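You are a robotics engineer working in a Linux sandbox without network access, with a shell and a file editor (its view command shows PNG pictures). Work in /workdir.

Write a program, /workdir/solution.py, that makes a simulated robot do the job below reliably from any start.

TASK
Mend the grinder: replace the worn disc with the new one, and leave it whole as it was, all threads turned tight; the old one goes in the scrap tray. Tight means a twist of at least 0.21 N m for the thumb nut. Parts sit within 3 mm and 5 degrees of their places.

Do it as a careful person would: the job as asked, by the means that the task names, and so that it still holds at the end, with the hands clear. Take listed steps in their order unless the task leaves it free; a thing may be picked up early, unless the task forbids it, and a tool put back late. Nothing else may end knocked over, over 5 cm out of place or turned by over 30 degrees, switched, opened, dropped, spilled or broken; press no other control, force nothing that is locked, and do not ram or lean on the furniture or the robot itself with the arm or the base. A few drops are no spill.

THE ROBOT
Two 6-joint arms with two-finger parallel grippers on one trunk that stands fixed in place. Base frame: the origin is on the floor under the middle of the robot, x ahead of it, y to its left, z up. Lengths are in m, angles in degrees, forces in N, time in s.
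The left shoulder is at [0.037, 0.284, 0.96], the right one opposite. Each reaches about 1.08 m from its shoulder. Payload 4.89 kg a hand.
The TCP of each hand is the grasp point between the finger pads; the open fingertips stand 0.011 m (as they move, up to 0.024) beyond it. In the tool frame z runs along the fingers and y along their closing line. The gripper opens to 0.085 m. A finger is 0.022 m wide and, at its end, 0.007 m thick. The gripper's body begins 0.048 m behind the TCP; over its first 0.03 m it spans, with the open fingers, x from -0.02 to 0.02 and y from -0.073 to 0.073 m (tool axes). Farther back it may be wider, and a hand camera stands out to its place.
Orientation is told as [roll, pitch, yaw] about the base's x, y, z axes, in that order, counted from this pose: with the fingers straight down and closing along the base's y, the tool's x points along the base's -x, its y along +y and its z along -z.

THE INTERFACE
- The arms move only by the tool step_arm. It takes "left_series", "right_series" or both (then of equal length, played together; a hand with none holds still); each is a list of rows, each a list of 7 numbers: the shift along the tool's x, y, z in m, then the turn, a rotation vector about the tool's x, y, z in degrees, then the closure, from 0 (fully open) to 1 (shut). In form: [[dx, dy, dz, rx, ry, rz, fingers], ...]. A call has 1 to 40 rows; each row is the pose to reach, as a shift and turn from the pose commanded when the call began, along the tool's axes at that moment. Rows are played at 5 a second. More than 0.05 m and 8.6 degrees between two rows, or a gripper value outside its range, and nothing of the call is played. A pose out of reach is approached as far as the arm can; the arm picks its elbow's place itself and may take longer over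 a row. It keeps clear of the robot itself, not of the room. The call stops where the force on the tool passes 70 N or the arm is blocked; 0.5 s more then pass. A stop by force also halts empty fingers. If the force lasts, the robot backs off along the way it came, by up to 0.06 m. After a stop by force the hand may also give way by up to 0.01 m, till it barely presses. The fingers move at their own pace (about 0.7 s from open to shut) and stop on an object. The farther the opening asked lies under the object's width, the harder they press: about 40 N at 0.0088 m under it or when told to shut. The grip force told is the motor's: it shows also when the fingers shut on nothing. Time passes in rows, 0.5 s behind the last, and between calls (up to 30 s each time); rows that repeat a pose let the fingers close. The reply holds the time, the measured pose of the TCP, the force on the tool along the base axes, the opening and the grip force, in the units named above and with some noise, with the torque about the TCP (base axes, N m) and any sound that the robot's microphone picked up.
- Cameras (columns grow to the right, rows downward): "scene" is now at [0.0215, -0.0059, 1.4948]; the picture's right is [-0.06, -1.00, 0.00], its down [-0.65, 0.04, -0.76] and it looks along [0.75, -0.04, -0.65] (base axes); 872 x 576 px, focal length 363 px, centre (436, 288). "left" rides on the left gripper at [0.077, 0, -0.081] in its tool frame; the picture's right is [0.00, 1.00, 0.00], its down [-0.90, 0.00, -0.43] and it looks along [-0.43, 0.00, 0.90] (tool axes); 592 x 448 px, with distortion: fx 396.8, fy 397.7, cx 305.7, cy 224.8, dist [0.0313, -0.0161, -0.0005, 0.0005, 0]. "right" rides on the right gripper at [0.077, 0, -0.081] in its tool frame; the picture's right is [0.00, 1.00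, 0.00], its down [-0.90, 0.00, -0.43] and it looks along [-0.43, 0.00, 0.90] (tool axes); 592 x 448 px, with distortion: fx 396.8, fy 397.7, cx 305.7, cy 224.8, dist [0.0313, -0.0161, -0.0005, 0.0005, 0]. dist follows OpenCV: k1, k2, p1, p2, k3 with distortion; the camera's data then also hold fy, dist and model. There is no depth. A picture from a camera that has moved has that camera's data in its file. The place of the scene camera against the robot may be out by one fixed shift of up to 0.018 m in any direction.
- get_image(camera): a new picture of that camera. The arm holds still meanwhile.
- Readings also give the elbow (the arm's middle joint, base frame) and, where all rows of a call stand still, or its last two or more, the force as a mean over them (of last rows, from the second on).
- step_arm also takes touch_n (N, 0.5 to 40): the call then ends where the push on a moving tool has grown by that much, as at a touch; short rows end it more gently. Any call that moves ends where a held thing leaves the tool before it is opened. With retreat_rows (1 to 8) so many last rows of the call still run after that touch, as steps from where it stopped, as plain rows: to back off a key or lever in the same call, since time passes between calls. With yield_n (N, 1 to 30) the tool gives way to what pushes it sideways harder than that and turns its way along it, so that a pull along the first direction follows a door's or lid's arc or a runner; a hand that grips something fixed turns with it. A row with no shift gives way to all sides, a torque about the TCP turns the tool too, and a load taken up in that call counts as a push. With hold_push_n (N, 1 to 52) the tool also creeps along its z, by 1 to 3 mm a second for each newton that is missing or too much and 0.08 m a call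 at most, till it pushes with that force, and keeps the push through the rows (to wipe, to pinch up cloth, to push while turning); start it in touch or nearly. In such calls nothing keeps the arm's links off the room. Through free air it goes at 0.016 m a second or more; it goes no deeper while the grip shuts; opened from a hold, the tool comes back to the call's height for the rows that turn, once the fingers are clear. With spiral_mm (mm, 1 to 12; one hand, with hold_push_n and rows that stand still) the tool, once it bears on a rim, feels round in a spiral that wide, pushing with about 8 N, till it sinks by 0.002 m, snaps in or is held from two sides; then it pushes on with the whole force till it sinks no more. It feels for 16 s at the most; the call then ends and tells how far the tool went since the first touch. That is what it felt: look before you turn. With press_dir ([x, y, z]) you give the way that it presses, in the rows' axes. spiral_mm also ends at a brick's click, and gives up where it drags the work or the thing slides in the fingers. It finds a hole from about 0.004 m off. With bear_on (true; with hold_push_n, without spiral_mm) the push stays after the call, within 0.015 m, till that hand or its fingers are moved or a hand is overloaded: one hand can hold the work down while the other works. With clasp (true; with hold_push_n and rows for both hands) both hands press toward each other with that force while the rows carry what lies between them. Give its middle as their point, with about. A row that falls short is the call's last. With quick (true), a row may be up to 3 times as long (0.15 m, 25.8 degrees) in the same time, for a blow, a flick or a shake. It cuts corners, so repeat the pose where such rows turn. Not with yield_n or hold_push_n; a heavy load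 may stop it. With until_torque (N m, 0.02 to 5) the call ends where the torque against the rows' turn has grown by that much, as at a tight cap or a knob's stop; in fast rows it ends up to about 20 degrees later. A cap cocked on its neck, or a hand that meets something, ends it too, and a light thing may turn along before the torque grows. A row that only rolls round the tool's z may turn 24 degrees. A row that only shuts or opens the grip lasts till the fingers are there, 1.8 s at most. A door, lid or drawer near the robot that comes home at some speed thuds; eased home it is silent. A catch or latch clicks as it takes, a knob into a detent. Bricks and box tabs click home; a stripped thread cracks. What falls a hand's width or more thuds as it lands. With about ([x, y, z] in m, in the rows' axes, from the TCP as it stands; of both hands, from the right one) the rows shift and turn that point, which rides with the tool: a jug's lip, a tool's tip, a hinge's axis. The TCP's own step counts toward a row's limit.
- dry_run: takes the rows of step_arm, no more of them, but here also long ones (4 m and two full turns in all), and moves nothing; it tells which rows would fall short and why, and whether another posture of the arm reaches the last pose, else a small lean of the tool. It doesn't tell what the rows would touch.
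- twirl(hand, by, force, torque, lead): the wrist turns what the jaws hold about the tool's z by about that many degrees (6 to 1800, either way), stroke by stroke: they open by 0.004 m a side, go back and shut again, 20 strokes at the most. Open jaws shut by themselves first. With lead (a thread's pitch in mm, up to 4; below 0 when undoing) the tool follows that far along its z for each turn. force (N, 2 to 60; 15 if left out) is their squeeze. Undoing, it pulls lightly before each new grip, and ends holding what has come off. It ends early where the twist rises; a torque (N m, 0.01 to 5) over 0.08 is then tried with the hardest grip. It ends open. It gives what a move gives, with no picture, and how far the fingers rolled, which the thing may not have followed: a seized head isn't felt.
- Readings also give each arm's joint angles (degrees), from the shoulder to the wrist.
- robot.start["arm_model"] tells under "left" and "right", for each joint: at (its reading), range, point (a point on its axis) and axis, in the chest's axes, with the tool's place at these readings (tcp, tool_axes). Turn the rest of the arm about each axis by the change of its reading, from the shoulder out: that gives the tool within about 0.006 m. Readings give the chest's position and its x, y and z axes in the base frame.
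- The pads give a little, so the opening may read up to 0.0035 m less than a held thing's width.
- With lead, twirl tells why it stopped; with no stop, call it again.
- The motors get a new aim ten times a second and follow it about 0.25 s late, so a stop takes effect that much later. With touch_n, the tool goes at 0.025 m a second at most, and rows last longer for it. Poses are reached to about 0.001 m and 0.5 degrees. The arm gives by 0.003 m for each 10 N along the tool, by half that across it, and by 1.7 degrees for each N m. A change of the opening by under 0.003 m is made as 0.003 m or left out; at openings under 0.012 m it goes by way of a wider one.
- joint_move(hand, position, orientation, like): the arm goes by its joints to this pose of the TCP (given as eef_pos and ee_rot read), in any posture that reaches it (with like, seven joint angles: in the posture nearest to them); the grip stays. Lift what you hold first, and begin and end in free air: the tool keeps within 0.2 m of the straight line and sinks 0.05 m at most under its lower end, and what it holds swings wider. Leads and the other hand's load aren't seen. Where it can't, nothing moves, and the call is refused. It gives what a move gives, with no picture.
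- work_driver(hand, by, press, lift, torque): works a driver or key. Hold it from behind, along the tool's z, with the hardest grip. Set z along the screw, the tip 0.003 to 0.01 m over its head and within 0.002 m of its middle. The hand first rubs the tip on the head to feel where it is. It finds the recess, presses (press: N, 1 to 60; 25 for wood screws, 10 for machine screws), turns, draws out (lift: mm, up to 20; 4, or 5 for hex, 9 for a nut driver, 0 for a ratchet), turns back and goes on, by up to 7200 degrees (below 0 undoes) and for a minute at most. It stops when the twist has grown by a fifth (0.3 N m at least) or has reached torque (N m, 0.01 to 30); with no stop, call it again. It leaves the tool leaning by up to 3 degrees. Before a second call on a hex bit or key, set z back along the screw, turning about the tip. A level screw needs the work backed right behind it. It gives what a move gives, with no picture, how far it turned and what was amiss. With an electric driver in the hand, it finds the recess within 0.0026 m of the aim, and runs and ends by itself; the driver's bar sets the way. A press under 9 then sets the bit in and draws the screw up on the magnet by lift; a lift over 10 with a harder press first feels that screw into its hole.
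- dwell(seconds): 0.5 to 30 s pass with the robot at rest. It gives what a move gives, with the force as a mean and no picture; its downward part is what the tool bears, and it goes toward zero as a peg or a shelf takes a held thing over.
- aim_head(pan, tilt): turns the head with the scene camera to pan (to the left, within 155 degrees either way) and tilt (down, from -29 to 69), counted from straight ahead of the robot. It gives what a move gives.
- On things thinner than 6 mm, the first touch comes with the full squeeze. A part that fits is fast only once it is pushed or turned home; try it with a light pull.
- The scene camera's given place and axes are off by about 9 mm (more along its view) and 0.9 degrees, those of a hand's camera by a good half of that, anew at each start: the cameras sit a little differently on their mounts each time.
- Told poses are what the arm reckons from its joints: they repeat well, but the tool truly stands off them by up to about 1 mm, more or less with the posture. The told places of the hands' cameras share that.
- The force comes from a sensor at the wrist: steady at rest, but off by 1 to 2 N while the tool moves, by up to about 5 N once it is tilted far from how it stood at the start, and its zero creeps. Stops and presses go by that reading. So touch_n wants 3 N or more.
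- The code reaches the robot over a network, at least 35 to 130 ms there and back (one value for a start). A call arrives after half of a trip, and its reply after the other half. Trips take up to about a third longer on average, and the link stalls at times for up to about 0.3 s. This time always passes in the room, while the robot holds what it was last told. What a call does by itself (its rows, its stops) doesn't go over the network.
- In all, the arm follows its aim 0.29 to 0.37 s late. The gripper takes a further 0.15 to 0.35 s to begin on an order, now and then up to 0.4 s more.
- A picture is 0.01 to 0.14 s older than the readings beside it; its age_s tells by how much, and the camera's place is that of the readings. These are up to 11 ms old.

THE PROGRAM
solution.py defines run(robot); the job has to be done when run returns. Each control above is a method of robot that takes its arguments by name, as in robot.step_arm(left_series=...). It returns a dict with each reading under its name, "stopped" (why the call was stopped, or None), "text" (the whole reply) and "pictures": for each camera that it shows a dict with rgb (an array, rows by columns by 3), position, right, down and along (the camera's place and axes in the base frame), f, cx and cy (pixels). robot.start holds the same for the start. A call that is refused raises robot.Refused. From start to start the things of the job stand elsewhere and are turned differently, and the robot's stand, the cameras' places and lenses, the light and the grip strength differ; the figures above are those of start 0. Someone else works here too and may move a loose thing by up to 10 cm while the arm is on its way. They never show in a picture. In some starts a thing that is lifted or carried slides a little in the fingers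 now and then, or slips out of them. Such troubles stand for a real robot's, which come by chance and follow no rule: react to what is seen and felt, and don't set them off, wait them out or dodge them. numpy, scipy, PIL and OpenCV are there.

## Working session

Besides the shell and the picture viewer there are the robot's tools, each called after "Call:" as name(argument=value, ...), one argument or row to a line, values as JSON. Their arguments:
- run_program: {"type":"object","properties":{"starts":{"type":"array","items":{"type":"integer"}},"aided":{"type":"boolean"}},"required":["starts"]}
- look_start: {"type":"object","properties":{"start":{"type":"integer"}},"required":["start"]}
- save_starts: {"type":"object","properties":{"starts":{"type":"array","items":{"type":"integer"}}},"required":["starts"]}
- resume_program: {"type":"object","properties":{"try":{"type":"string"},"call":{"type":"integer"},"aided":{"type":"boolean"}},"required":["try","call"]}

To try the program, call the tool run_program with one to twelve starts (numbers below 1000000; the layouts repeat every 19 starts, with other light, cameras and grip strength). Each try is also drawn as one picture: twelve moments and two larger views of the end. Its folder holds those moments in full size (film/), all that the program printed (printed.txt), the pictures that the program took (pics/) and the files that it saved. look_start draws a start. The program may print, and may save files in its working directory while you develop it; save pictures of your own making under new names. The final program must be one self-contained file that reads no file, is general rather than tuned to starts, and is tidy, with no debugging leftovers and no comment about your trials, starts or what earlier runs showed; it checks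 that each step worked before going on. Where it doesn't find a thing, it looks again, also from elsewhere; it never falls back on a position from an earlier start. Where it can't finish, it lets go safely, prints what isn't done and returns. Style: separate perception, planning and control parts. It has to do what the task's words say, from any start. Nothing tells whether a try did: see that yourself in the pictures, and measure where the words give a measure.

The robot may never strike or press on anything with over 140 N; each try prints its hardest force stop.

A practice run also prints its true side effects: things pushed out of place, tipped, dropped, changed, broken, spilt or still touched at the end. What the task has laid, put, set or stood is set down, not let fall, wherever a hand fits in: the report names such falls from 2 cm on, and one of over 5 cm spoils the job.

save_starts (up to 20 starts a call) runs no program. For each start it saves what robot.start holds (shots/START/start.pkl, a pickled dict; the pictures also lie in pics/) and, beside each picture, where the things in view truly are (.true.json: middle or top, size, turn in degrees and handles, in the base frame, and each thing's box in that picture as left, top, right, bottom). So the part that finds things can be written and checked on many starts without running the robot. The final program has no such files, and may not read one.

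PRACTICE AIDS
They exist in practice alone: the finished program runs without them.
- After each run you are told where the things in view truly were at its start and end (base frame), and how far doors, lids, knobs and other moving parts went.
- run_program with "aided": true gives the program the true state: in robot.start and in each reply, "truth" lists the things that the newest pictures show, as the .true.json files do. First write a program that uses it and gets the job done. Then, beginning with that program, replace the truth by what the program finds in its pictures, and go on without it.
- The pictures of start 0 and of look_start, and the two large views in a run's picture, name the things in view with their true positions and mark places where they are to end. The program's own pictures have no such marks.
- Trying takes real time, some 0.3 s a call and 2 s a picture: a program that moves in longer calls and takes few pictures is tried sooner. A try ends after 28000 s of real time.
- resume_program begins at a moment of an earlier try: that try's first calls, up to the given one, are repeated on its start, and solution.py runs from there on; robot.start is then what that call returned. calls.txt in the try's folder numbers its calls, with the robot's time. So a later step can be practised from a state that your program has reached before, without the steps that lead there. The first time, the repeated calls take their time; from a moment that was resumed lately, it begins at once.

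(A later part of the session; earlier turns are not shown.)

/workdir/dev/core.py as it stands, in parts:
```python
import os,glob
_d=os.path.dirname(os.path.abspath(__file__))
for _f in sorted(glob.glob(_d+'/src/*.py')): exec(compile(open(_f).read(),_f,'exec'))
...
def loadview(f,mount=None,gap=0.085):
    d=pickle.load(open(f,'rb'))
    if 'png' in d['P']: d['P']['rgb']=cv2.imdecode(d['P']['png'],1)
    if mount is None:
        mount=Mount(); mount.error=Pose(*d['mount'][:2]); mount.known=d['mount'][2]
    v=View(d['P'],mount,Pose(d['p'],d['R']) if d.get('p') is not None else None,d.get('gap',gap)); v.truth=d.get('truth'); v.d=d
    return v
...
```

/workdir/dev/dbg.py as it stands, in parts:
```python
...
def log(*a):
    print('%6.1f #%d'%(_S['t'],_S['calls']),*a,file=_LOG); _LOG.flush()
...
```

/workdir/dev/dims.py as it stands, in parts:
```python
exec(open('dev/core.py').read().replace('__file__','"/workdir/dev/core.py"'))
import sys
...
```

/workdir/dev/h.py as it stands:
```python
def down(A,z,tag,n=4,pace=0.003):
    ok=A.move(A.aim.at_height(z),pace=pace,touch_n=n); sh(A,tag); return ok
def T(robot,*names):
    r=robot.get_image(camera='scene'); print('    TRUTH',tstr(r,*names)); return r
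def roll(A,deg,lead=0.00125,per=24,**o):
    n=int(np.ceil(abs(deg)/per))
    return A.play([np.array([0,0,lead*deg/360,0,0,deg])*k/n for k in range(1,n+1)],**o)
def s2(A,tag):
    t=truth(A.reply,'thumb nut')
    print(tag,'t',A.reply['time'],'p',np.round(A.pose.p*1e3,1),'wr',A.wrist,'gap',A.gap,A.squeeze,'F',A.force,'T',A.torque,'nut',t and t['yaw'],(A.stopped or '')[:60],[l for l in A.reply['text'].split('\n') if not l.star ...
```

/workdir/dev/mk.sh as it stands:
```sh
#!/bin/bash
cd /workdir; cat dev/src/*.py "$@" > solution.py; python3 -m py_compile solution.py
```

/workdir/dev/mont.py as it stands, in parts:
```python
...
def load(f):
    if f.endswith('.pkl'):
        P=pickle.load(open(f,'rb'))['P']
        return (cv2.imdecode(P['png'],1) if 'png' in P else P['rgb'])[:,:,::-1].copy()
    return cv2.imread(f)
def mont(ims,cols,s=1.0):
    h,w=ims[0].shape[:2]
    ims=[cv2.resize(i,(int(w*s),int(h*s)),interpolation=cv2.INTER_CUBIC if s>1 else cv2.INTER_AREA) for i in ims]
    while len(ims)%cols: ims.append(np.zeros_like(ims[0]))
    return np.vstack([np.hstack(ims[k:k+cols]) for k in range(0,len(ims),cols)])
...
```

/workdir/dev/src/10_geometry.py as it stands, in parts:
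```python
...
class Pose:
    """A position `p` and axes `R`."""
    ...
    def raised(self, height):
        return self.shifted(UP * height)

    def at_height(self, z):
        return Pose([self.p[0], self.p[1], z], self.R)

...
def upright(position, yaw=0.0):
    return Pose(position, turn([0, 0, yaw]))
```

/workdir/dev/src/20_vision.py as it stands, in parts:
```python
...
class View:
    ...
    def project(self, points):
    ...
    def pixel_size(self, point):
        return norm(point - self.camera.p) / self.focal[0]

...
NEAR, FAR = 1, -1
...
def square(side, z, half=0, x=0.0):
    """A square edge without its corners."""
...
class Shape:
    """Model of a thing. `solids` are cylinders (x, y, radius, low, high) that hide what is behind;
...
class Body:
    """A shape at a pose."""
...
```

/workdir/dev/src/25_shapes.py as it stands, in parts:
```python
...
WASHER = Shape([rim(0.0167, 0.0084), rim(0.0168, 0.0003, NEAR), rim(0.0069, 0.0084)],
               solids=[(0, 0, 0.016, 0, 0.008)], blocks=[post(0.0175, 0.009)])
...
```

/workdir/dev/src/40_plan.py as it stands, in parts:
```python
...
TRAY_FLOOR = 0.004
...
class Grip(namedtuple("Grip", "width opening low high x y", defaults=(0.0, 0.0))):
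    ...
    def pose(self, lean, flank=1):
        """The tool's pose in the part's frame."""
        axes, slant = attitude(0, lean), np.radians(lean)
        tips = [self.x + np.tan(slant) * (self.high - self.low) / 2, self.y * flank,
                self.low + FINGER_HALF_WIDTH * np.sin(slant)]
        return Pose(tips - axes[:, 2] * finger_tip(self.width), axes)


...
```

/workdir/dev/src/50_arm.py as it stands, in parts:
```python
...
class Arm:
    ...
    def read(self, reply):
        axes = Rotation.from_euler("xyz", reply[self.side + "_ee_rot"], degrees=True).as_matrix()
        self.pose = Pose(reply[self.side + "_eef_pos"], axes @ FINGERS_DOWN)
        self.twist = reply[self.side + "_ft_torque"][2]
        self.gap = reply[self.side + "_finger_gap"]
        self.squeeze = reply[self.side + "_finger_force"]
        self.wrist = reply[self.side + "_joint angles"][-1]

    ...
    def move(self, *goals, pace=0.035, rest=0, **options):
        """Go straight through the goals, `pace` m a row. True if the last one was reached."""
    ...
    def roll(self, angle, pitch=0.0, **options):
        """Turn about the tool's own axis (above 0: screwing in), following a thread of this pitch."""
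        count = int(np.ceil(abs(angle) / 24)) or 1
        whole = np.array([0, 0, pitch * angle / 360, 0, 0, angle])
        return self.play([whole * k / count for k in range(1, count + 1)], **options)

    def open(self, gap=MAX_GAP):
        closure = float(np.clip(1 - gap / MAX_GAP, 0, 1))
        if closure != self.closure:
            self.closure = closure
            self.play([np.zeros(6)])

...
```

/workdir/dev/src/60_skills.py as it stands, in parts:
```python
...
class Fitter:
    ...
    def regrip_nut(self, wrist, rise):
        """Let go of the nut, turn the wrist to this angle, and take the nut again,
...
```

```bash
cd /workdir; cut -c1-230 runs/017_start0/log.txt | head -90
```

```text
   7.7 #4   detect v1 True score 0.77 splash guard p[820.8  -2.3 803. ] yaw 0.0 tilt 0.0 s0.84 | err [20.8 -2.3  1. ] true yaw -90.0 tilt 0 0.2s
   7.7 #4 study_whole left
  13.5 #6   detect v2 True score 0.64 splash guard p[796.5   2.1 792.4] yaw 0.0 tilt 0.0 s0.53 | err [-3.5  2.1 -9.6] true yaw -90.0 tilt 0 1.1s
  36.9 #19   -> mount [-3.9  3.4 -0. ] [-0.3, 0.55, 0.16] grinder [800.   -0.8 802.5] yaw -0.25 supp 0.93 0.85 0.96
  36.9 #19 study_whole right
  42.0 #21   detect v9 True score 0.63 splash guard p[804.5  -0.9 801.9] yaw 0.0 tilt 0.0 s0.83 | err [ 4.5 -0.9 -0.1] true yaw -90.0 tilt 0 0.9s
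  65.1 #34   -> mount [-0.4 -3.  -1.3] [0.08, 0.19, -0.56] grinder [800.6  -0.9 802. ] yaw 0.05 supp 0.93 0.85 0.96
  65.1 #34 park drip feeder
  65.1 #34 pick drip feeder 
  74.4 #36   detect v16 True score 0.80 drip feeder p[846.7  -0.7 858.5] yaw -0.1 tilt 2.0 s0.98 | err [ 0.1 -0.8 -0.3] true yaw -90.0 tilt 2 0.2s
  82.9 #41   held v17 True drip feeder p[846.5  -1.1 858.8] yaw 0.0 tilt 2.0 s0.76 | err [-0.  -1.2 -0.1] true yaw -90.0 tilt 2 change [-0.4 -0.5  0.2] [-0.1  0.1  0. ] 0.0s
  85.3 #42   -> right lean 17 yaw -0 goal [ 761.  -440.9  740. ] yaw 0
  91.2 #44   held v18 True drip feeder p[ 762.  -441.1  774.5] yaw 0.1 tilt 0.2 s0.78 | err [ 0.5 -1.   0. ] true yaw -90.0 tilt 0 change [ 0.  -0.1  0. ] [ 0. -0. -0.] 0.0s
  92.9 #45 lower [ 761.  -440.9  740. ]
  94.6 #46    . right [ 810.9 -440.3  773.6] gap 0.0199 F [-0.1, 0.2, 0.0] {'touch_n': 4.0} row 5 (right hand): touch; the commanded pose now lies on the row's line, as far along as the tool  
  94.6 #46   -> high 0.4
  99.6 #50   detect v19 True score 0.76 drip feeder p[ 762.2 -440.5  740.1] yaw 0.3 tilt 0.0 s0.99 | err [-0.3 -0.4 -0.4] true yaw -90.0 tilt 0 0.2s
  99.6 #50 park splash guard
  99.6 #50 pick splash guard 
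 113.6 #53   detect v20 True score 0.75 splash guard p[799.9  -0.7 802.7] yaw 0.0 tilt 0.0 s0.93 | err [-0.1 -0.7  0.7] true yaw -90.0 tilt 0 0.1s
 121.4 #58   held v21 True splash guard p[799.7  -1.8 803.3] yaw -0.0 tilt 0.3 s0.95 | err [ 0.6 -0.8  1.3] true yaw -91.0 tilt 0 change [0.6 0.  2.2] [-0.1 -0.5  0. ] 0.0s
 124.6 #59   -> left lean 0 yaw 0 goal [800.3 389.1 740. ] yaw -0
 129.9 #61   held v22 True splash guard p[799.2 387.9 773.9] yaw -0.2 tilt 0.1 s0.94 | err [ 0.2 -1.1  1.9] true yaw -91.0 tilt 0 change [-0.1  0.1  0.1] [ 0.1 -0.1  0. ] 0.0s
 131.6 #62 lower [800.3 389.1 740. ]
 133.1 #63    . left [799.9 433.  791.2] gap 0.0047 F [-0.1, 0.4, 0.4] {'touch_n': 4.0} row 4 (left hand): touch; the commanded pose now lies on the row's line, as far along as the tool g 
 133.1 #63   -> high 1.3
 137.8 #67   detect v23 True score 0.74 splash guard p[799.8 387.9 740.9] yaw -0.1 tilt 0.0 s0.99 | err [-0.2 -0.1  0.9] true yaw -91.0 tilt 0 0.1s
 137.8 #67 feel_height right
 157.1 #71    . right [799.8   0.2 877. ] gap 0.0 F [-0.5, 0.3, 1.3] {'touch_n': 3.0} row 11 (right hand): touch; the commanded pose now lies on the row's line, as far along as the tool 
 158.4 #72   -> mount [-0.4 -3.  -1.3] [0.08, 0.19, -0.56] grinder [800.6  -0.9 801.8] yaw 0.05
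 158.4 #72 study_spindle right  0.0
 187.3 #89   -> mount [ 0.2 -3.4 -1.3] [-0.02, 0.08, -0.64] grinder [800.3  -0.5 801.8] yaw 0.05
 187.3 #89 park thumb nut
 187.3 #89 pick thumb nut 
 190.8 #91   detect v32 True score 0.67 thumb nut p[800.7  -0.5 834.7] yaw 0.0 tilt 0.0 s0.85 | err [ 0.7 -0.5 -0.3] true yaw -90.0 tilt 0 0.2s
 196.6 #94 regrip_nut -144 0.0
 202.3 #98   -> thumb nut p[799.9  -0.6 835.3] yaw -155.1 tilt 0.2 s0.57 | err [-0.1 -0.6  0.3] true yaw -90.0 tilt 0
 206.7 #100    . right [800.   -0.6 862.1] gap 0.0296 F [0.5, 0.3, -1.0] {'touch_n': 6.0} row 3 (right hand): touch; the commanded pose now lies on the row's line, as far along as the tool  
 206.7 #100 regrip_nut -144 0.001
 212.4 #105   -> thumb nut p[800.2  -1.2 836.4] yaw 101.5 tilt 0.2 s0.60 | err [ 0.2 -1.1  0.4] true yaw -163.0 tilt 0
 215.5 #107    . right [801.   -0.3 862.6] gap 0.03 F [3.1, 2.1, 0.3] {'touch_n': 6.0} row 3 (right hand): touch; the commanded pose now lies on the row's line, as far along as the tool  
 215.5 #107 regrip_nut -144 0.001
 221.4 #112   -> thumb nut p[799.6  -0.8 836.9] yaw -164.4 tilt 0.2 s0.62 | err [-0.4 -0.8  0.9] true yaw -67.0 tilt 0
 223.6 #114    . right [799.6  -0.8 864.6] gap 0.03 F [-0.6, 1.4, -0.5] {'touch_n': 6.0} row 3 (right hand): touch; the commanded pose now lies on the row's line, as far along as the tool  
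 223.6 #114 regrip_nut -144 0.001
 228.9 #119   -> thumb nut p[799.6  -0.7 836.6] yaw -164.2 tilt 0.2 s0.63 | err [-0.4 -0.7  0.6] true yaw -67.0 tilt 0
 231.2 #121    . right [799.7  -0.6 865.2] gap 0.03 F [-0.8, -2.6, -0.3] {'touch_n': 6.0} row 3 (right hand): touch; the commanded pose now lies on the row's line, as far along as the tool  
 231.2 #121 regrip_nut -144 0.001
 237.0 #126   -> thumb nut p[801.   -0.5 836.8] yaw -164.3 tilt 0.2 s0.60 | err [ 1.  -0.5  0.8] true yaw -67.0 tilt 0
 239.2 #128    . right [800.9  -0.4 864.2] gap 0.03 F [0.2, -0.9, -0.5] {'touch_n': 6.0} row 3 (right hand): touch; the commanded pose now lies on the row's line, as far along as the tool  
 239.2 #128 regrip_nut -144 0.001
 244.3 #133   -> thumb nut p[800.4  -0.4 836.6] yaw -164.3 tilt 0.2 s0.65 | err [ 0.3 -0.4  0.6] true yaw -67.0 tilt 0
 246.6 #135    . right [800.3  -0.3 864.3] gap 0.03 F [0.2, -0.4, -0.2] {'touch_n': 6.0} row 3 (right hand): touch; the commanded pose now lies on the row's line, as far along as the tool  
 246.6 #135 regrip_nut -144 0.001
 251.8 #140   -> thumb nut p[800.3  -0.3 836.5] yaw -163.9 tilt 0.3 s0.63 | err [ 0.3 -0.3  0.5] true yaw -66.0 tilt 0
 254.0 #142    . right [800.2  -0.2 864.2] gap 0.03 F [2.5, -2.4, 0.1] {'touch_n': 6.0} row 3 (right hand): touch; the commanded pose now lies on the row's line, as far along as the tool  
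 254.0 #142 regrip_nut -144 0.001
 259.8 #147   -> thumb nut p[800.3  -0.6 836.8] yaw -164.0 tilt 0.4 s0.62 | err [ 0.2 -0.5  0.8] true yaw -66.0 tilt 0
 262.0 #149    . right [800.2  -0.4 864.2] gap 0.03 F [0.2, 0.5, -0.3] {'touch_n': 6.0} row 3 (right hand): touch; the commanded pose now lies on the row's line, as far along as the tool  
 262.0 #149 regrip_nut -144 0.001
 267.9 #154   -> thumb nut p[800.5  -0.4 836.7] yaw -164.0 tilt 0.4 s0.70 | err [ 0.4 -0.3  0.7] true yaw -66.0 tilt 0
 270.3 #156    . right [800.5  -0.2 864.9] gap 0.03 F [-0.2, -4.0, -0.1] {'touch_n': 6.0} row 3 (right hand): touch; the commanded pose now lies on the row's line, as far along as the tool  
 270.3 #156 regrip_nut -144 0.001
 276.4 #161   -> thumb nut p[799.6  -0.6 837. ] yaw -164.0 tilt 0.1 s0.58 | err [-0.4 -0.6  1. ] true yaw -65.0 tilt 0
 278.9 #163    . right [799.6  -0.6 864. ] gap 0.03 F [0.1, -0.5, -0.4] {'touch_n': 6.0} row 3 (right hand): touch; the commanded pose now lies on the row's line, as far along as the tool  
 278.9 #163 regrip_nut -144 0.001
 284.2 #168   -> thumb nut p[799.9  -0.7 836.6] yaw -164.0 tilt 0.1 s0.68 | err [-0.1 -0.7  0.6] true yaw -65.0 tilt 0
 286.4 #170    . right [799.9  -0.7 865.1] gap 0.03 F [-0.2, 0.0, -0.3] {'touch_n': 6.0} row 3 (right hand): touch; the commanded pose now lies on the row's line, as far along as the tool  
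 286.4 #170 regrip_nut -144 0.001
 291.8 #175   -> thumb nut p[800.1  -0.5 836.6] yaw -164.1 tilt 0.3 s0.60 | err [ 0.1 -0.5  0.6] true yaw -65.0 tilt 0
 294.1 #177    . right [800.2  -0.4 864.5] gap 0.03 F [-1.0, -3.6, 0.4] {'touch_n': 6.0} row 3 (right hand): touch; the commanded pose now lies on the row's line, as far along as the tool  
 294.1 #177 regrip_nut -144 0.001
 299.8 #182   -> thumb nut p[800.1  -0.5 836.7] yaw -164.1 tilt 0.3 s0.58 | err [ 0.1 -0.5  0.7] true yaw -65.0 tilt 0
 302.1 #184    . right [800.2  -0.4 864.2] gap 0.0296 F [-0.2, -0.5, 0.0] {'touch_n': 6.0} row 3 (right hand): touch; the commanded pose now lies on the row's line, as far along as the tool  
 302.1 #184 regrip_nut -144 0.001
 307.1 #189   -> thumb nut p[800.3  -0.3 836.6] yaw -164.1 tilt 0.1 s0.62 | err [ 0.3 -0.3  0.6] true yaw -64.0 tilt 0
 309.5 #191    . right [800.4  -0.3 864.7] gap 0.0296 F [0.1, 0.5, -0.6] {'touch_n': 6.0} row 3 (right hand): touch; the commanded pose now lies on the row's line, as far along as the tool  
 309.5 #191 regrip_nut -144 0.001
 314.8 #196   -> thumb nut p[800.4  -0.3 836.7] yaw -164.2 tilt 0.2 s0.58 | err [ 0.4 -0.3  0.7] true yaw -64.0 tilt 0
 317.1 #198    . right [800.4  -0.2 864.6] gap 0.0296 F [-0.2, 0.8, -0.5] {'touch_n': 6.0} row 3 (right hand): touch; the commanded pose now lies on the row's line, as far along as the tool  
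 317.1 #198 regrip_nut -144 0.001
 322.4 #203   -> thumb nut p[800.4  -0.5 837. ] yaw -164.2 tilt 0.2 s0.60 | err [ 0.4 -0.5  1. ] true yaw -64.0 tilt 0
 324.7 #205    . right [800.4  -0.3 864.9] gap 0.0296 F [-0.6, 0.1, -0.4] {'touch_n': 6.0} row 3 (right hand): touch; the commanded pose now lies on the row's line, as far along as the tool  
 324.7 #205 regrip_nut -144 0.001
 329.8 #210   -> thumb nut p[800.4  -0.3 836.7] yaw -164.2 tilt 0.2 s0.62 | err [ 0.4 -0.3  0.7] true yaw -64.0 tilt 0
 332.2 #212    . right [800.4  -0.4 865.6] gap 0.0296 F [-0.8, -2.5, -0.3] {'touch_n': 6.0} row 3 (right hand): touch; the commanded pose now lies on the row's line, as far along as the tool  
 332.2 #212 regrip_nut -144 0.001
 337.6 #217   -> thumb nut p[800.4  -0.4 836.7] yaw -164.2 tilt 0.5 s0.57 | err [ 0.3 -0.4  0.7] true yaw -64.0 tilt 0
 339.9 #219    . right [800.2  -0.3 864.7] gap 0.0296 F [0.5, -0.5, -0.3] {'touch_n': 6.0} row 3 (right hand): touch; the commanded pose now lies on the row's line, as far along as the tool  
 339.9 #219 free_hand
```

View /workdir/runs/017_start0/film.png

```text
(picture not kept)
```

```bash
cd /workdir; sed -n 94,120p runs/017_start0/calls.txt | cut -c1-260; tail -22 runs/017_start0/log.txt | cut -c1-250 | head -6; grep -n "roll\|24" dev/h.py | head -20
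```

```text
94 196.6 s step_arm
95 198.7 s step_arm
96 200.0 s step_arm
97 200.1 s get_image
98 202.3 s step_arm
99 205.4 s step_arm
100 206.7 s step_arm
101 208.2 s step_arm
102 209.3 s step_arm
103 210.6 s step_arm
104 210.7 s get_image
105 212.4 s step_arm
106 214.1 s step_arm
107 215.5 s step_arm
108 217.4 s step_arm
109 218.3 s step_arm
110 219.6 s step_arm
111 219.7 s get_image
112 221.4 s step_arm
113 222.3 s step_arm
114 223.6 s step_arm
115 225.1 s step_arm
116 226.0 s step_arm
117 227.3 s step_arm
118 227.4 s get_image
119 228.9 s step_arm
120 229.8 s step_arm
 339.9 #219 free_hand
 340.9 #220    . right [800.2  -0.3 864.7] gap 0.0296 F [0.6, -0.2, 0.1] {'touch_n': 4.0} row 2 (right hand): touch; the commanded pose now lies on the row's line, as far along as the tool  
 345.2 #223 Traceback (most recent call last):
  File "solution.py", line 1465, in run
    try: _run(_Spy(robot))
         ~~~~^^^^^^^^^^^^^
5:def roll(A,deg,lead=0.00125,per=24,**o):
```

```bash
cd /workdir; python3 - <<'E'
import pickle
d=pickle.load(open('shots/0/start.pkl','rb'))
m=d['arm_model']
for s in m:
    print(s)
    if isinstance(m[s],dict):
        for k,v in m[s].items(): print('  ',k,str(v)[:1500])
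E
cat dev/h.py
```

```text
left
   at [9.75, -0.09, 0.01, 90.96, 90.89, 89.99, 9.78]
   range [[-170.0, 170.0], [-95.0, 112.0], [0.0, 0.0], [2.0, 164.0], [-66.0, 273.0], [-170.0, 170.0], [-175.0, 175.0]]
   point [[0.06, 0.42, 0.0], [0.0366, 0.284, 0.0], [0.0366, 0.284, 0.0], [0.0581, 0.4132, 0.425], [0.4444, 0.3468, 0.4191], [0.4229, 0.2217, 0.4191], [0.5215, 0.2047, 0.3191]]
   axis [[0.0, 0.0, -1.0], [0.1694, 0.9856, 0.0], [0.0, 0.0, 0.0], [0.1694, 0.9856, 0.0], [-0.1694, -0.9856, 0.0], [0.9856, -0.1694, 0.0004], [-0.0004, 0.0003, 1.0]]
   slides [False, False, False, False, False, False, False]
   tcp [0.5216, 0.2047, 0.1771]
   tool_axes [[-1.0, -0.0005, -0.0004], [-0.0005, 1.0, -0.0003], [0.0004, -0.0003, -1.0]]
right
   at [7.55, 6.49, 0.0, 86.79, 93.3, 89.99, 7.59]
   range [[-170.0, 170.0], [-95.0, 112.0], [0.0, 0.0], [2.0, 164.0], [-66.0, 273.0], [-170.0, 170.0], [-175.0, 175.0]]
   point [[0.06, -0.42, 0.0], [0.0419, -0.2832, 0.0], [0.0419, -0.2832, 0.0], [0.1067, -0.4067, 0.4223], [0.4947, -0.3554, 0.3999], [0.478, -0.2295, 0.3999], [0.5772, -0.2163, 0.2999]]
   axis [[0.0, 0.0, 1.0], [-0.1313, 0.9913, 0.0], [0.0, 0.0, 0.0], [-0.1313, 0.9913, 0.0], [0.1313, -0.9913, 0.0], [-0.9913, -0.1313, -0.0004], [0.0003, 0.0001, -1.0]]
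   slides [False, False, False, False, False, False, False]
   tcp [0.5772, -0.2163, 0.1578]
   tool_axes [[-1.0, 0.0008, -0.0003], [0.0008, 1.0, 0.0001], [0.0003, 0.0001, -1.0]]
def down(A,z,tag,n=4,pace=0.003):
    ok=A.move(A.aim.at_height(z),pace=pace,touch_n=n); sh(A,tag); return ok
def T(robot,*names):
    r=robot.get_image(camera='scene'); print('    TRUTH',tstr(r,*names)); return r
def roll(A,deg,lead=0.00125,per=24,**o):
    n=int(np.ceil(abs(deg)/per))
    return A.play([np.array([0,0,lead*deg/360,0,0,deg])*k/n for k in range(1,n+1)],**o)
def s2(A,tag):
    t=truth(A.reply,'thumb nut')
    print(tag,'t',A.reply['time'],'p',np.round(A.pose.p*1e3,1),'wr',A.wrist,'gap',A.gap,A.squeeze,'F',A.force,'T',A.torque,'nut',t and t['yaw'],(A.stopped or '')[:60],[l for l in A.reply['text'].split('\n') if not l.startswith(('left','right','time','chest','head','stopped in'))] or '')
```

```bash
cd /workdir; cat > dev/ed.py <<'E'
def sub(f,a,b):
    import glob
    p=glob.glob('/workdir/dev/src/'+f+'*')[0] if not f.endswith('dbg.py') else '/workdir/dev/dbg.py'
    s=open(p).read(); assert s.count(a)==1,(f,s.count(a),a); open(p,'w').write(s.replace(a,b))
E
python3 - <<'E'
import sys; sys.path.insert(0,'dev'); from ed import sub
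sub('50','''        self.read(robot.start)
''','''        model = robot.start["arm_model"][side]
        self.wrist_sense = np.sign(np.dot(model["axis"][-1], model["tool_axes"][2]))
        self.read(robot.start)
''')
sub('50','''        self.wrist = reply[self.side + "_joint angles"][-1]''','''        self.wrist = reply[self.side + "_joint angles"][-1] * self.wrist_sense''')
sub('60','arm.roll(arm.wrist - wrist)','arm.roll(wrist - arm.wrist)')
sub('60','self.regrip_nut(-self.STROKE, rise)\n            arm.roll(-2','self.regrip_nut(self.STROKE, rise)\n            arm.roll(-2')
sub('60','self.regrip_nut(self.STROKE, rise)\n            rise','self.regrip_nut(-self.STROKE, rise)\n            rise')
sub('60','''                arm.roll(arm.wrist)
                return
''','''                arm.roll(-arm.wrist)
                return
''')
sub('60','''                    arm.roll(arm.wrist)
''','''                    arm.roll(-arm.wrist)
''')
sub('60','arm.wrist + self.STROKE','self.STROKE - arm.wrist')
sub('60','self.regrip_nut(60.0, 0.0)','self.regrip_nut(-60.0, 0.0)')
sub('60','''        arm.move(arm.aim.raised(0.05), pace=0.01)
''','''        arm.move(arm.aim.raised(0.05), pace=0.01)
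        arm.roll(-arm.wrist)
''')
E
dev/mk.sh dev/dbg.py
```

```text
(no output)
```

Call:
run_program(
  starts=[0,2],
  aided=true,
)

```text
start 0: the program ran to its end; ended at 426 s after 201 calls; force stops 0; side effects: none; picture: runs/018_start0/film.png
truly, at the start (base frame, m): new disc middle [0.762, 0.191, 0.752], turned 129.0 degrees; clamp washer middle [0.8, 0.0, 0.831], turned -90.0 degrees; splash guard middle [0.8, 0.0, 0.822], turned -90.0 degrees; drip feeder middle [0.865, -0.005, 0.89], turned -90.0 degrees; thumb nut middle [0.8, 0.0, 0.844], turned -90.0 degrees; worn disc middle [0.8, 0.0, 0.814], turned -90.0 degrees; lap scrap top [0.774, -0.21, 0.744], turned -105.0 degrees; scrap tray middle [0.774, -0.21, 0.754], turned -105.0 degrees
truly, at the end (base frame, m): new disc middle [0.762, 0.191, 0.752], turned 129.0 degrees; clamp washer middle [0.881, -0.52, 0.744], turned -90.0 degrees; splash guard middle [0.8, 0.389, 0.76], turned -91.0 degrees; drip feeder middle [0.781, -0.445, 0.771], turned -90.0 degrees; thumb nut middle [0.679, -0.38, 0.749], turned -116.0 degrees; worn disc middle [0.8, 0.0, 0.814], turned -90.0 degrees; lap scrap top [0.774, -0.21, 0.744], turned -105.0 degrees
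Trying again: there is no grip on the worn disc.
Trying again: there is no grip on the worn disc.
Trying again: there is no grip on the worn disc.
Trying again: there is no grip on the worn disc.
Trying again: there is no grip on the worn disc.
Trying again: there is no grip on the worn disc.
Stopped: there is no grip on the worn disc. Not done: lay the worn disc in the scrap tray; put the new disc on; put the clamp washer on; screw the thumb nut tight; put the splash guard on; put the drip feeder on.

start 2: the program ran to its end; ended at 526 s after 209 calls; force stops 0; side effects: none; picture: runs/018_start2/film.png
truly, at the start (base frame, m): new disc middle [0.919, 0.297, 0.752], turned 93.0 degrees; clamp washer middle [0.85, 0.1, 0.831], turned -90.0 degrees; splash guard middle [0.85, 0.1, 0.822], turned -90.0 degrees; drip feeder middle [0.915, 0.095, 0.89], turned -90.0 degrees; thumb nut middle [0.85, 0.1, 0.844], turned -90.0 degrees; worn disc middle [0.85, 0.1, 0.814], turned -90.0 degrees; lap scrap top [0.805, -0.114, 0.744], turned -83.0 degrees
truly, at the end (base frame, m): new disc middle [0.919, 0.297, 0.752], turned 93.0 degrees; clamp washer middle [0.758, 0.63, 0.744], turned -90.0 degrees; splash guard middle [0.82, 0.47, 0.76], turned -85.0 degrees; drip feeder middle [0.781, 0.315, 0.771], turned -90.0 degrees; thumb nut middle [0.879, 0.63, 0.749], turned -77.0 degrees; worn disc middle [0.85, 0.1, 0.814], turned -90.0 degrees; lap scrap top [0.805, -0.114, 0.744], turned -83.0 degrees
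Trying again: there is no grip on the worn disc.
Trying again: there is no grip on the worn disc.
Trying again: there is no grip on the worn disc.
Trying again: there is no grip on the worn disc.
Trying again: there is no grip on the worn disc.
Trying again: there is no grip on the worn disc.
Stopped: there is no grip on the worn disc. Not done: lay the worn disc in the scrap tray; put the new disc on; put the clamp washer on; screw the thumb nut tight; put the splash guard on; put the drip feeder on.
```

```bash
cd /workdir; cat > dev/lg.sh <<'E'
#!/bin/bash
sed -e 's/; the commanded pose now lies.*//' -e 's/ true yaw/ T/' -e "s/{'touch_n': /{t/" "$1/log.txt" | cut -c1-${2:-190}
E
chmod +x dev/lg.sh; dev/lg.sh runs/018_start0 | sed -n '36,200p' | grep -v "regrip_nut"; echo; dev/lg.sh runs/018_start2 | grep -v "regrip_nut\|t6.0" | head -70
```

```text
 201.8 #98   -> thumb nut p[800.1  -0.6 835.4] yaw -123.2 tilt 0.3 s0.58 | err [ 0.1 -0.6  0.4] T -90.0 tilt 0
 206.1 #100    . right [800.   -0.1 861.9] gap 0.0296 F [-0.7, -0.6, 0.1] {t6.0} row 3 (right hand): touch
 214.1 #105   -> thumb nut p[800.2  -0.4 836.3] yaw -123.3 tilt 0.1 s0.60 | err [ 0.2 -0.5  0.3] T -166.0 tilt 0
 218.5 #107    . right [800.1  -0.5 863.9] gap 0.03 F [-1.3, -0.5, -1.1] {t6.0} row 3 (right hand): touch
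 226.4 #112   -> thumb nut p[800.1  -0.5 837.3] yaw -123.3 tilt 0.2 s0.62 | err [ 0.1 -0.6  0.3] T 122.0 tilt 0
 230.8 #114    . right [799.9  -0.6 864.8] gap 0.0296 F [-0.9, 0.3, -2.3] {t6.0} row 3 (right hand): touch
 238.5 #119   -> thumb nut p[800.   -0.6 838.5] yaw -123.6 tilt 0.2 s0.65 | err [-0.1 -0.6  0.5] T 50.0 tilt 0
 243.1 #121    . right [800.2  -0.5 866.2] gap 0.03 F [-1.4, 0.2, -2.2] {t6.0} row 3 (right hand): touch
 251.0 #126   -> thumb nut p[800.3  -0.5 839.2] yaw -123.6 tilt 0.1 s0.67 | err [ 0.3 -0.5  0.2] T -23.0 tilt 0
 255.4 #128    . right [800.2  -0.5 867.1] gap 0.0296 F [-0.7, 0.3, -0.6] {t6.0} row 3 (right hand): touch
 262.9 #133   -> thumb nut p[800.2  -0.5 840.3] yaw -123.4 tilt 0.3 s0.63 | err [ 0.2 -0.5  0.3] T -94.0 tilt 0
 267.4 #135    . right [800.2  -0.5 868.1] gap 0.0296 F [-0.8, 0.4, -1.6] {t6.0} row 3 (right hand): touch
 274.9 #140   -> thumb nut p[800.2  -0.6 841.2] yaw -123.4 tilt 0.1 s0.68 | err [ 0.1 -0.6  0.2] T -167.0 tilt 0
 279.3 #142    . right [800.2  -0.4 869.2] gap 0.03 F [-1.3, 0.1, -1.8] {t6.0} row 3 (right hand): touch
 287.0 #147   -> thumb nut p[800.3  -0.5 842.2] yaw -123.3 tilt 0.1 s0.65 | err [ 0.4 -0.5  0.2] T 121.0 tilt 0
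 293.6 #151   held v41 True thumb nut p[800.3  -0.8 847.6] yaw 20.6 tilt 0.9 s0.85 | err [ 0.5 -0.8 -0.4] T -95.0 tilt 0 change [ 0.  -0.1 -0.4] [ 0.   1.1 -0. ] 0.0s
 294.8 #152   -> right lean 0 yaw -0 goal [ 680.5 -380.6  739.7] yaw -0
 300.1 #154   held v42 True thumb nut p[ 679.8 -380.7  775.4] yaw 0.1 tilt 0.3 s0.88 | err [ 0.8 -0.6  0.4] T -115.0 tilt 1 change [ 0.1  0.  -0.2] [0.  0.1 0. ] 0.0s
 301.8 #155 lower [ 680.5 -380.6  739.7]
 303.3 #156    . right [ 679.4 -380.2  767.3] gap 0.0296 F [0.1, 0.5, 0.1] {t4.0} row 5 (right hand): touch
 303.3 #156   -> high 0.3
 307.4 #160   detect v43 True score 0.75 thumb nut p[ 679.6 -380.4  739.8] yaw 0.1 tilt 0.0 s0.79 | err [ 0.6 -0.4 -0.2] T -116.0 tilt 0 0.2s
 307.4 #160 park clamp washer
 307.4 #160 pick clamp washer 
 313.4 #162   detect v44 True score 0.49 clamp washer p[800.5  -1.1 825.8] yaw 0.0 tilt 0.0 s0.68 | err [ 0.5 -1.1 -0.7] T -90.0 tilt 0 0.2s
 320.1 #167   held v45 True clamp washer p[801.3  -0.9 825.7] yaw 0.0 tilt 0.1 s0.56 | err [ 1.3  0.1 -0.8] T -90.0 tilt 0 change [ 0.9 -0.  -0.6] [-0.  -0.1 -0. ] 0.7s
 322.7 #168   -> right lean 0 yaw -0 goal [ 880.6 -520.5  739.7] yaw -0
 329.5 #170   held v46 True clamp washer p[ 877.8 -521.3  777.7] yaw 0.1 tilt 0.4 s0.70 | err [-1.1 -1.3  2.2] T -90.0 tilt 0 change [-2.6 -0.4  2.5] [0.1 0.5 0. ] 0.8s
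 331.9 #171 lower [ 880.6 -520.5  739.7]
 333.4 #172    . right [ 881.5 -520.   766. ] gap 0.0352 F [-0.3, 0.5, 0.3] {t4.0} row 4 (right hand): touch
 333.4 #172   -> high 2.5
 337.5 #176   detect v47 True score 0.69 clamp washer p[ 880.3 -520.4  742.1] yaw 0.1 tilt 0.0 s0.69 | err [-0.7 -0.4  2.6] T -90.0 tilt 0 0.2s
 337.5 #176 scrap worn disc
 342.9 #178   detect v48 True score 0.79 scrap tray p[ 775.9 -210.7  739.7] yaw -15.0 tilt 0.0 s0.56 | err [ 1.9 -0.7 -0.3] T -105.0 tilt 0 5.4s
 342.9 #178 pick worn disc 
 352.5 #180   detect v49 True score 0.64 worn disc p[800.3  -0.9 802. ] yaw 0.0 tilt 0.0 s0.90 | err [ 0.3 -0.9  0. ] T -90.0 tilt 0 0.1s
 352.5 #180   MISHAP in pick there is no grip on the worn disc
 352.5 #180   MISHAP in scrap there is no grip on the worn disc
 352.5 #180 free_hand
 352.5 #180 scrap worn disc
 356.6 #182   detect v50 True score 0.78 scrap tray p[ 775.9 -210.6  739.6] yaw -15.0 tilt 0.0 s0.60 | err [ 1.9 -0.6 -0.4] T -105.0 tilt 0 4.6s
 356.6 #182 pick worn disc 
 365.3 #184   detect v51 True score 0.68 worn disc p[800.2  -0.9 802. ] yaw 0.0 tilt 0.0 s0.91 | err [ 0.2 -0.9 -0. ] T -90.0 tilt 0 0.1s
 365.3 #184   MISHAP in pick there is no grip on the worn disc
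 365.3 #184   MISHAP in scrap there is no grip on the worn disc
 365.3 #184 free_hand
 365.3 #184 scrap worn disc
 369.5 #186   detect v52 True score 0.79 scrap tray p[ 776.9 -210.9  739.7] yaw -15.0 tilt 0.0 s0.60 | err [ 2.9 -0.9 -0.3] T -105.0 tilt 0 4.9s
 369.5 #186 pick worn disc 
 378.4 #188   detect v53 True score 0.65 worn disc p[800.5  -0.7 802.2] yaw 0.0 tilt 0.0 s0.89 | err [ 0.5 -0.7  0.2] T -90.0 tilt 0 0.1s
 378.4 #188   MISHAP in pick there is no grip on the worn disc
 378.4 #188   MISHAP in scrap there is no grip on the worn disc
 378.4 #188 free_hand
 378.4 #188 scrap worn disc
 382.6 #190   detect v54 True score 0.78 scrap tray p[ 774.6 -210.3  739.8] yaw -15.0 tilt 0.0 s0.66 | err [ 0.6 -0.3 -0.2] T -105.0 tilt 0 4.6s
 382.6 #190 pick worn disc 
 391.3 #192   detect v55 True score 0.69 worn disc p[800.2  -0.5 802.1] yaw 0.0 tilt 0.0 s0.90 | err [ 0.2 -0.5  0.1] T -90.0 tilt 0 0.1s
 391.3 #192   MISHAP in pick there is no grip on the worn disc
 391.3 #192   MISHAP in scrap there is no grip on the worn disc
 391.3 #192 free_hand
 391.3 #192 scrap worn disc
 395.5 #194   detect v56 True score 0.77 scrap tray p[ 776.1 -210.8  739.7] yaw -15.0 tilt 0.0 s0.58 | err [ 2.1 -0.8 -0.3] T -105.0 tilt 0 4.8s
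 395.5 #194 pick worn disc 
 404.4 #196   detect v57 True score 0.67 worn disc p[800.5  -0.7 802.2] yaw 0.0 tilt 0.0 s0.92 | err [ 0.5 -0.7  0.2] T -90.0 tilt 0 0.2s
 404.4 #196   MISHAP in pick there is no grip on the worn disc
 404.4 #196   MISHAP in scrap there is no grip on the worn disc
 404.4 #196 free_hand
 404.4 #196 scrap worn disc
 408.5 #198   detect v58 True score 0.79 scrap tray p[ 776.1 -211.2  739.7] yaw -15.0 tilt 0.0 s0.60 | err [ 2.1 -1.2 -0.3] T -105.0 tilt 0 4.2s
 408.5 #198 pick worn disc 
 416.8 #200   detect v59 True score 0.65 worn disc p[800.6  -0.8 802.2] yaw 0.0 tilt 0.0 s0.94 | err [ 0.6 -0.8  0.2] T -90.0 tilt 0 0.1s
 416.8 #200   MISHAP in pick there is no grip on the worn disc
 416.8 #200   MISHAP in scrap there is no grip on the worn disc
 416.8 #200 free_hand
 416.8 #200 free_hand

   7.1 #4   detect v1 True score 0.77 splash guard p[875.8 114.4 803.7] yaw 0.0 tilt 0.0 s0.81 | err [25.8 14.4  1.7] T -90.0 tilt 0 0.3s
   7.1 #4 study_whole right
  13.3 #6   detect v2 True score 0.62 splash guard p[857.3  96.7 792.9] yaw 0.0 tilt 0.0 s0.83 | err [ 7.3 -3.3 -9.1] T -90.0 tilt 0 1.1s
  33.4 #17   -> mount [  2.7   0.8 -11.2] [0.25, 0.13, 0.22] grinder [850.   99.9 801. ] yaw -0.06 supp 0.90 0.72 0.95
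  33.4 #17 study_whole left
  38.2 #19   detect v8 True score 0.60 splash guard p[848.1  96.7 806. ] yaw 0.0 tilt 0.0 s0.79 | err [-1.9 -3.3  4. ] T -90.0 tilt 0 1.0s
  60.6 #32   -> mount [ 4.  -0.5  5.7] [-0.06, -0.19, 0.24] grinder [850.4  99.8 801.1] yaw 0.11 supp 0.92 0.81 0.96
  60.6 #32 park drip feeder
  60.6 #32 pick drip feeder 
  69.3 #34   detect v15 True score 0.78 drip feeder p[896.6 100.  857.7] yaw -0.0 tilt 2.1 s0.96 | err [ 0.  -0.1 -1.1] T -90.0 tilt 2 0.2s
  78.0 #39   held v16 True drip feeder p[896.2  99.7 858. ] yaw 0.1 tilt 1.9 s0.77 | err [-0.3 -0.3 -0.9] T -90.0 tilt 2 change [-0.8 -0.3  0.3] [-0.1  0.1  0. ] 0.0s
  80.3 #40   -> left lean 17 yaw -0 goal [760.  319.6 739.1] yaw 0
  84.2 #42   held v17 True drip feeder p[760.4 319.5 774.4] yaw -0.0 tilt 0.2 s0.75 | err [-0.1 -0.6 -0.1] T -90.0 tilt 0 change [ 0.  -0.1 -0. ] [-0. -0. -0.] 0.0s
  85.7 #43 lower [760.  319.6 739.1]
  87.5 #44    . left [810.1 319.7 772.8] gap 0.0199 F [-0.2, 0.4, 0.1] {t4.0} row 5 (left hand): touch
  87.5 #44   -> high 0.5
  92.3 #48   detect v18 True score 0.75 drip feeder p[761.  319.5 739.5] yaw -0.1 tilt 0.0 s0.95 | err [-0.5 -0.5 -1. ] T -90.0 tilt 0 0.2s
  92.3 #48 park splash guard
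  92.3 #48 pick splash guard 
  96.6 #50   detect v19 True score 0.70 splash guard p[850.5  99.9 801.4] yaw 0.0 tilt 0.0 s0.94 | err [ 0.5 -0.1 -0.6] T -90.0 tilt 0 0.1s
 103.8 #55   held v20 True splash guard p[851.   99.6 801.7] yaw -0.1 tilt 0.2 s0.96 | err [-0.  -0.4 -0.3] T -89.0 tilt 0 change [-0.1 -0.1  0. ] [-0.1 -0.1 -0. ] 0.0s
 107.0 #56   -> left lean 0 yaw 0 goal [819.7 469.7 739.1] yaw 0
 112.1 #58   held v21 True splash guard p[819.  470.1 773. ] yaw -0.1 tilt 0.7 s0.95 | err [-0.2  0.  -0. ] T -85.0 tilt 0 change [-0.2  0.1 -0.4] [ 0.2 -0.4  0. ] 0.0s
 113.6 #59 lower [819.7 469.7 739.1]
 115.2 #60    . left [820.2 515.4 792.7] gap 0.0043 F [0.1, -0.4, 0.1] {t4.0} row 5 (left hand): touch
 115.2 #60   -> high 0.9
 119.8 #64   detect v22 True score 0.69 splash guard p[819.8 470.3 739.4] yaw -0.1 tilt 0.0 s0.99 | err [-0.2  0.3 -0.6] T -85.0 tilt 0 0.1s
 119.8 #64 feel_height left
 129.8 #67    . left [850.8 100.3 876. ] gap 0.0 F [0.0, 0.1, 1.0] {t3.0} row 11 (left hand): touch
 131.0 #68   -> mount [ 4.  -0.5  5.7] [-0.06, -0.19, 0.24] grinder [850.4  99.8 800.8] yaw 0.11
 131.0 #68 study_spindle left  0.0
 158.8 #85   -> mount [ 4.7 -0.2  5.9] [-0.02, -0.33, 0.16] grinder [850.3 100.  800.8] yaw 0.11
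 158.8 #85 park thumb nut
 158.8 #85 pick thumb nut 
 162.3 #87   detect v31 True score 0.64 thumb nut p[850.6 100.2 833.9] yaw 0.1 tilt 0.0 s0.78 | err [ 0.6  0.2 -1.1] T -90.0 tilt 0 0.2s
 173.1 #94   -> thumb nut p[850.8 100.2 834.7] yaw -157.3 tilt 0.2 s0.61 | err [ 0.9  0.2 -0.3] T -90.0 tilt 0
 184.9 #101   -> thumb nut p[850.4 100.2 835.6] yaw -156.9 tilt 0.0 s0.54 | err [ 0.4  0.2 -0.4] T -162.0 tilt 0
 196.8 #108   -> thumb nut p[850.2 100.  836.7] yaw -156.9 tilt 0.2 s0.59 | err [ 0.2 -0.1 -0.3] T 126.0 tilt 0
 208.3 #115   -> thumb nut p[850.1 100.  837.6] yaw -157.0 tilt 0.1 s0.64 | err [ 0.1  0.  -0.4] T 54.0 tilt 0
 220.5 #122   -> thumb nut p[850.3 100.1 838.6] yaw -157.0 tilt 0.0 s0.61 | err [ 0.3  0.1 -0.4] T -18.0 tilt 0
 232.4 #129   -> thumb nut p[850.3 100.1 839.5] yaw -157.0 tilt 0.0 s0.61 | err [ 0.3  0.1 -0.5] T -90.0 tilt 0
 244.2 #136   -> thumb nut p[850.1  99.9 840.7] yaw -157.0 tilt 0.1 s0.59 | err [ 0.1 -0.1 -0.3] T -162.0 tilt 0
 255.8 #143   -> thumb nut p[850.2 100.1 841.8] yaw -157.1 tilt 0.1 s0.56 | err [ 0.2  0.1 -0.2] T 125.0 tilt 0
 262.1 #147   held v40 True thumb nut p[850.5 100.1 847.5] yaw -12.6 tilt 1.5 s0.91 | err [ 0.7 -0.  -0.5] T -90.0 tilt 0 change [ 0.   0.1 -0. ] [-0.   1.5  0. ] 0.0s
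 263.3 #148   -> left lean 0 yaw 0 goal [879.3 630.1 738.8] yaw 0
 270.0 #150   held v41 True thumb nut p[879.3 630.2 773.4] yaw -0.2 tilt 0.4 s0.96 | err [ 0.3  0.2 -0.6] T -78.0 tilt 1 change [ 0.2  0.  -0.2] [-0.  0.  0.] 0.0s
 271.6 #151 lower [879.3 630.1 738.8]
 273.1 #152    . left [878.1 630.1 766.6] gap 0.0295 F [-0.3, -0.4, 0.8] {t4.0} row 5 (left hand): touch
 273.1 #152   -> high 0.9
 277.1 #156   detect v42 True score 0.70 thumb nut p[878.6 630.1 739.5] yaw 0.3 tilt 0.0 s0.73 | err [-0.4  0.1 -0.5] T -77.0 tilt 0 0.1s
 277.1 #156 park clamp washer
 277.1 #156 pick clamp washer 
 284.4 #158   detect v43 True score 0.51 clamp washer p[850.6  99.7 824.9] yaw 0.1 tilt 0.0 s0.65 | err [ 0.6 -0.3 -1.6] T -90.0 tilt 0 0.2s
 291.1 #163   held v44 True clamp washer p[851.8  99.8 824.9] yaw -0.2 tilt 0.2 s0.55 | err [ 1.8  0.8 -1.6] T -90.0 tilt 0 change [ 0.6  0.1 -0.3] [0.  0.1 0. ] 0.6s
 293.7 #164   -> left lean 0 yaw 0 goal [759.3 629.9 738.8] yaw 0
 300.4 #166   held v45 True clamp washer p[759.9 629.6 772.7] yaw -0.2 tilt 0.1 s0.59 | err [ 0.9  0.6 -0.8] T -90.0 tilt 0 change [ 0.1 -0.  -0.1] [ 0. -0. -0.] 0.8s
 302.7 #167 lower [759.3 629.9 738.8]
 304.4 #168    . left [759.  630.  765.1] gap 0.0353 F [-0.7, -0.1, 1.1] {t4.0} row 5 (left hand): touch
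 304.4 #168   -> high 0.1
 308.6 #172   detect v46 True score 0.59 clamp washer p[758.7 629.3 738.9] yaw -0.2 tilt 0.0 s0.61 | err [ 0.7 -0.7 -0.6] T -90.0 tilt 0 0.2s
 308.6 #172 scrap worn disc
 321.6 #175   detect v47 True score 0.78 scrap tray p[ 806.4 -113.3  739. ] yaw 6.6 tilt 0.0 s0.74 | err [ 1.4  0.7 -1. ] T -83.0 tilt 0 4.0s
 321.6 #175 pick worn disc 
 341.1 #178   detect v48 True score 0.61 worn disc p[850.4 100.2 801.3] yaw 0.1 tilt 0.0 s0.85 | err [ 0.4  0.2 -0.7] T -90.0 tilt 0 0.2s
 341.1 #178   MISHAP in pick there is no grip on the worn disc
 341.1 #178   MISHAP in scrap there is no grip on the worn disc
 341.1 #178 free_hand
 341.1 #178 scrap worn disc
 356.8 #181   detect v49 True score 0.78 scrap tray p[ 804.1 -113.6  739. ] yaw 6.7 tilt 0.0 s0.78 | err [-0.9  0.4 -1. ] T -83.0 tilt 0 4.1s
 356.8 #181 pick worn disc 
```

```bash
cd /workdir; cat > /tmp/t4.py <<'E'
exec(open('dev/core.py').read().replace('__file__','"/workdir/dev/core.py"'))
import sys
sys.path.insert(0,'dev'); from mont import mont
ims=[]
for r,ns in (('018_start0',(44,45,46,47)),('018_start2',(43,44,45,46))):
    for n in ns:
        v=loadview(f'runs/{r}/v{n:03d}.pkl'); t=[t for t in v.truth if t['name']=='clamp washer'][0]
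        b=Body(WASHER,Pose(np.array(t['centre'])-[0,0,.0045]))
        c=v.project(b.pose.p+[0,0,.004]); w=int(0.06/v.pixel_size(b.pose.p))
        im=cv2.getRectSubPix(v.rgb[:,:,::-1].copy(),(w,w),tuple(map(float,c)))
        ims.append(cv2.resize(im,(400,400),interpolation=cv2.INTER_CUBIC)[::-1,::-1].copy())
cv2.imwrite('/tmp/m3.png',mont(ims,4))
E
python3 /tmp/t4.py
```

```text
(no output)
```

View /tmp/m3.png

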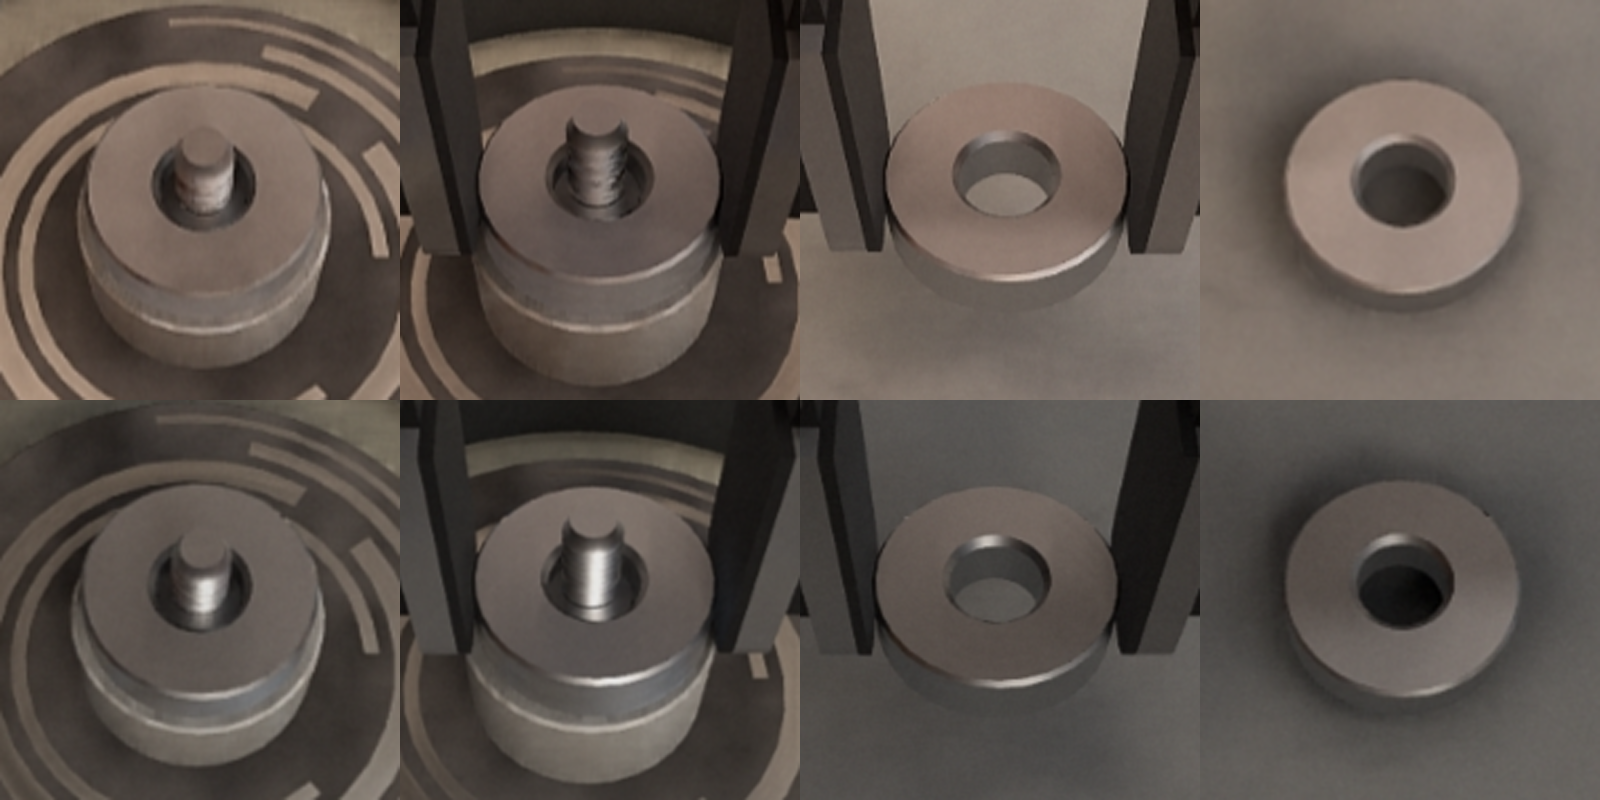

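```bash
cd /workdir; python3 - <<'E'
import sys; sys.path.insert(0,'dev'); from ed import sub
sub('25','''TRAY = Shape([square(0.15, 0.028), square(0.15, 0.0, NEAR)], blocks=[(0, 0, 0.075, 0.075, 0, 0.028)],
''','''TRAY = Shape([square(0.15, 0.028), square(0.15, 0.0, NEAR)],
             blocks=[(0, 0, 0.075, 0.075, 0, TRAY_FLOOR),
                     *((x, 0, 0.002, 0.075, 0, 0.028) for x in (-0.073, 0.073)),
                     *((0, y, 0.075, 0.002, 0, 0.028) for y in (-0.073, 0.073))],
''')
sub('25','SOCKET = 0.052\n','SOCKET = 0.052\nTRAY_FLOOR = 0.004\n')
sub('40','TRAY_FLOOR = 0.004\n','')
sub('60','''        part.pose = upright(part.pose.p, part.pose.yaw)
''','''        part.pose = upright(part.pose.p, part.pose.yaw).at_height(bench.table)
''')
E
dev/mk.sh dev/dbg.py
```

```text
(no output)
```

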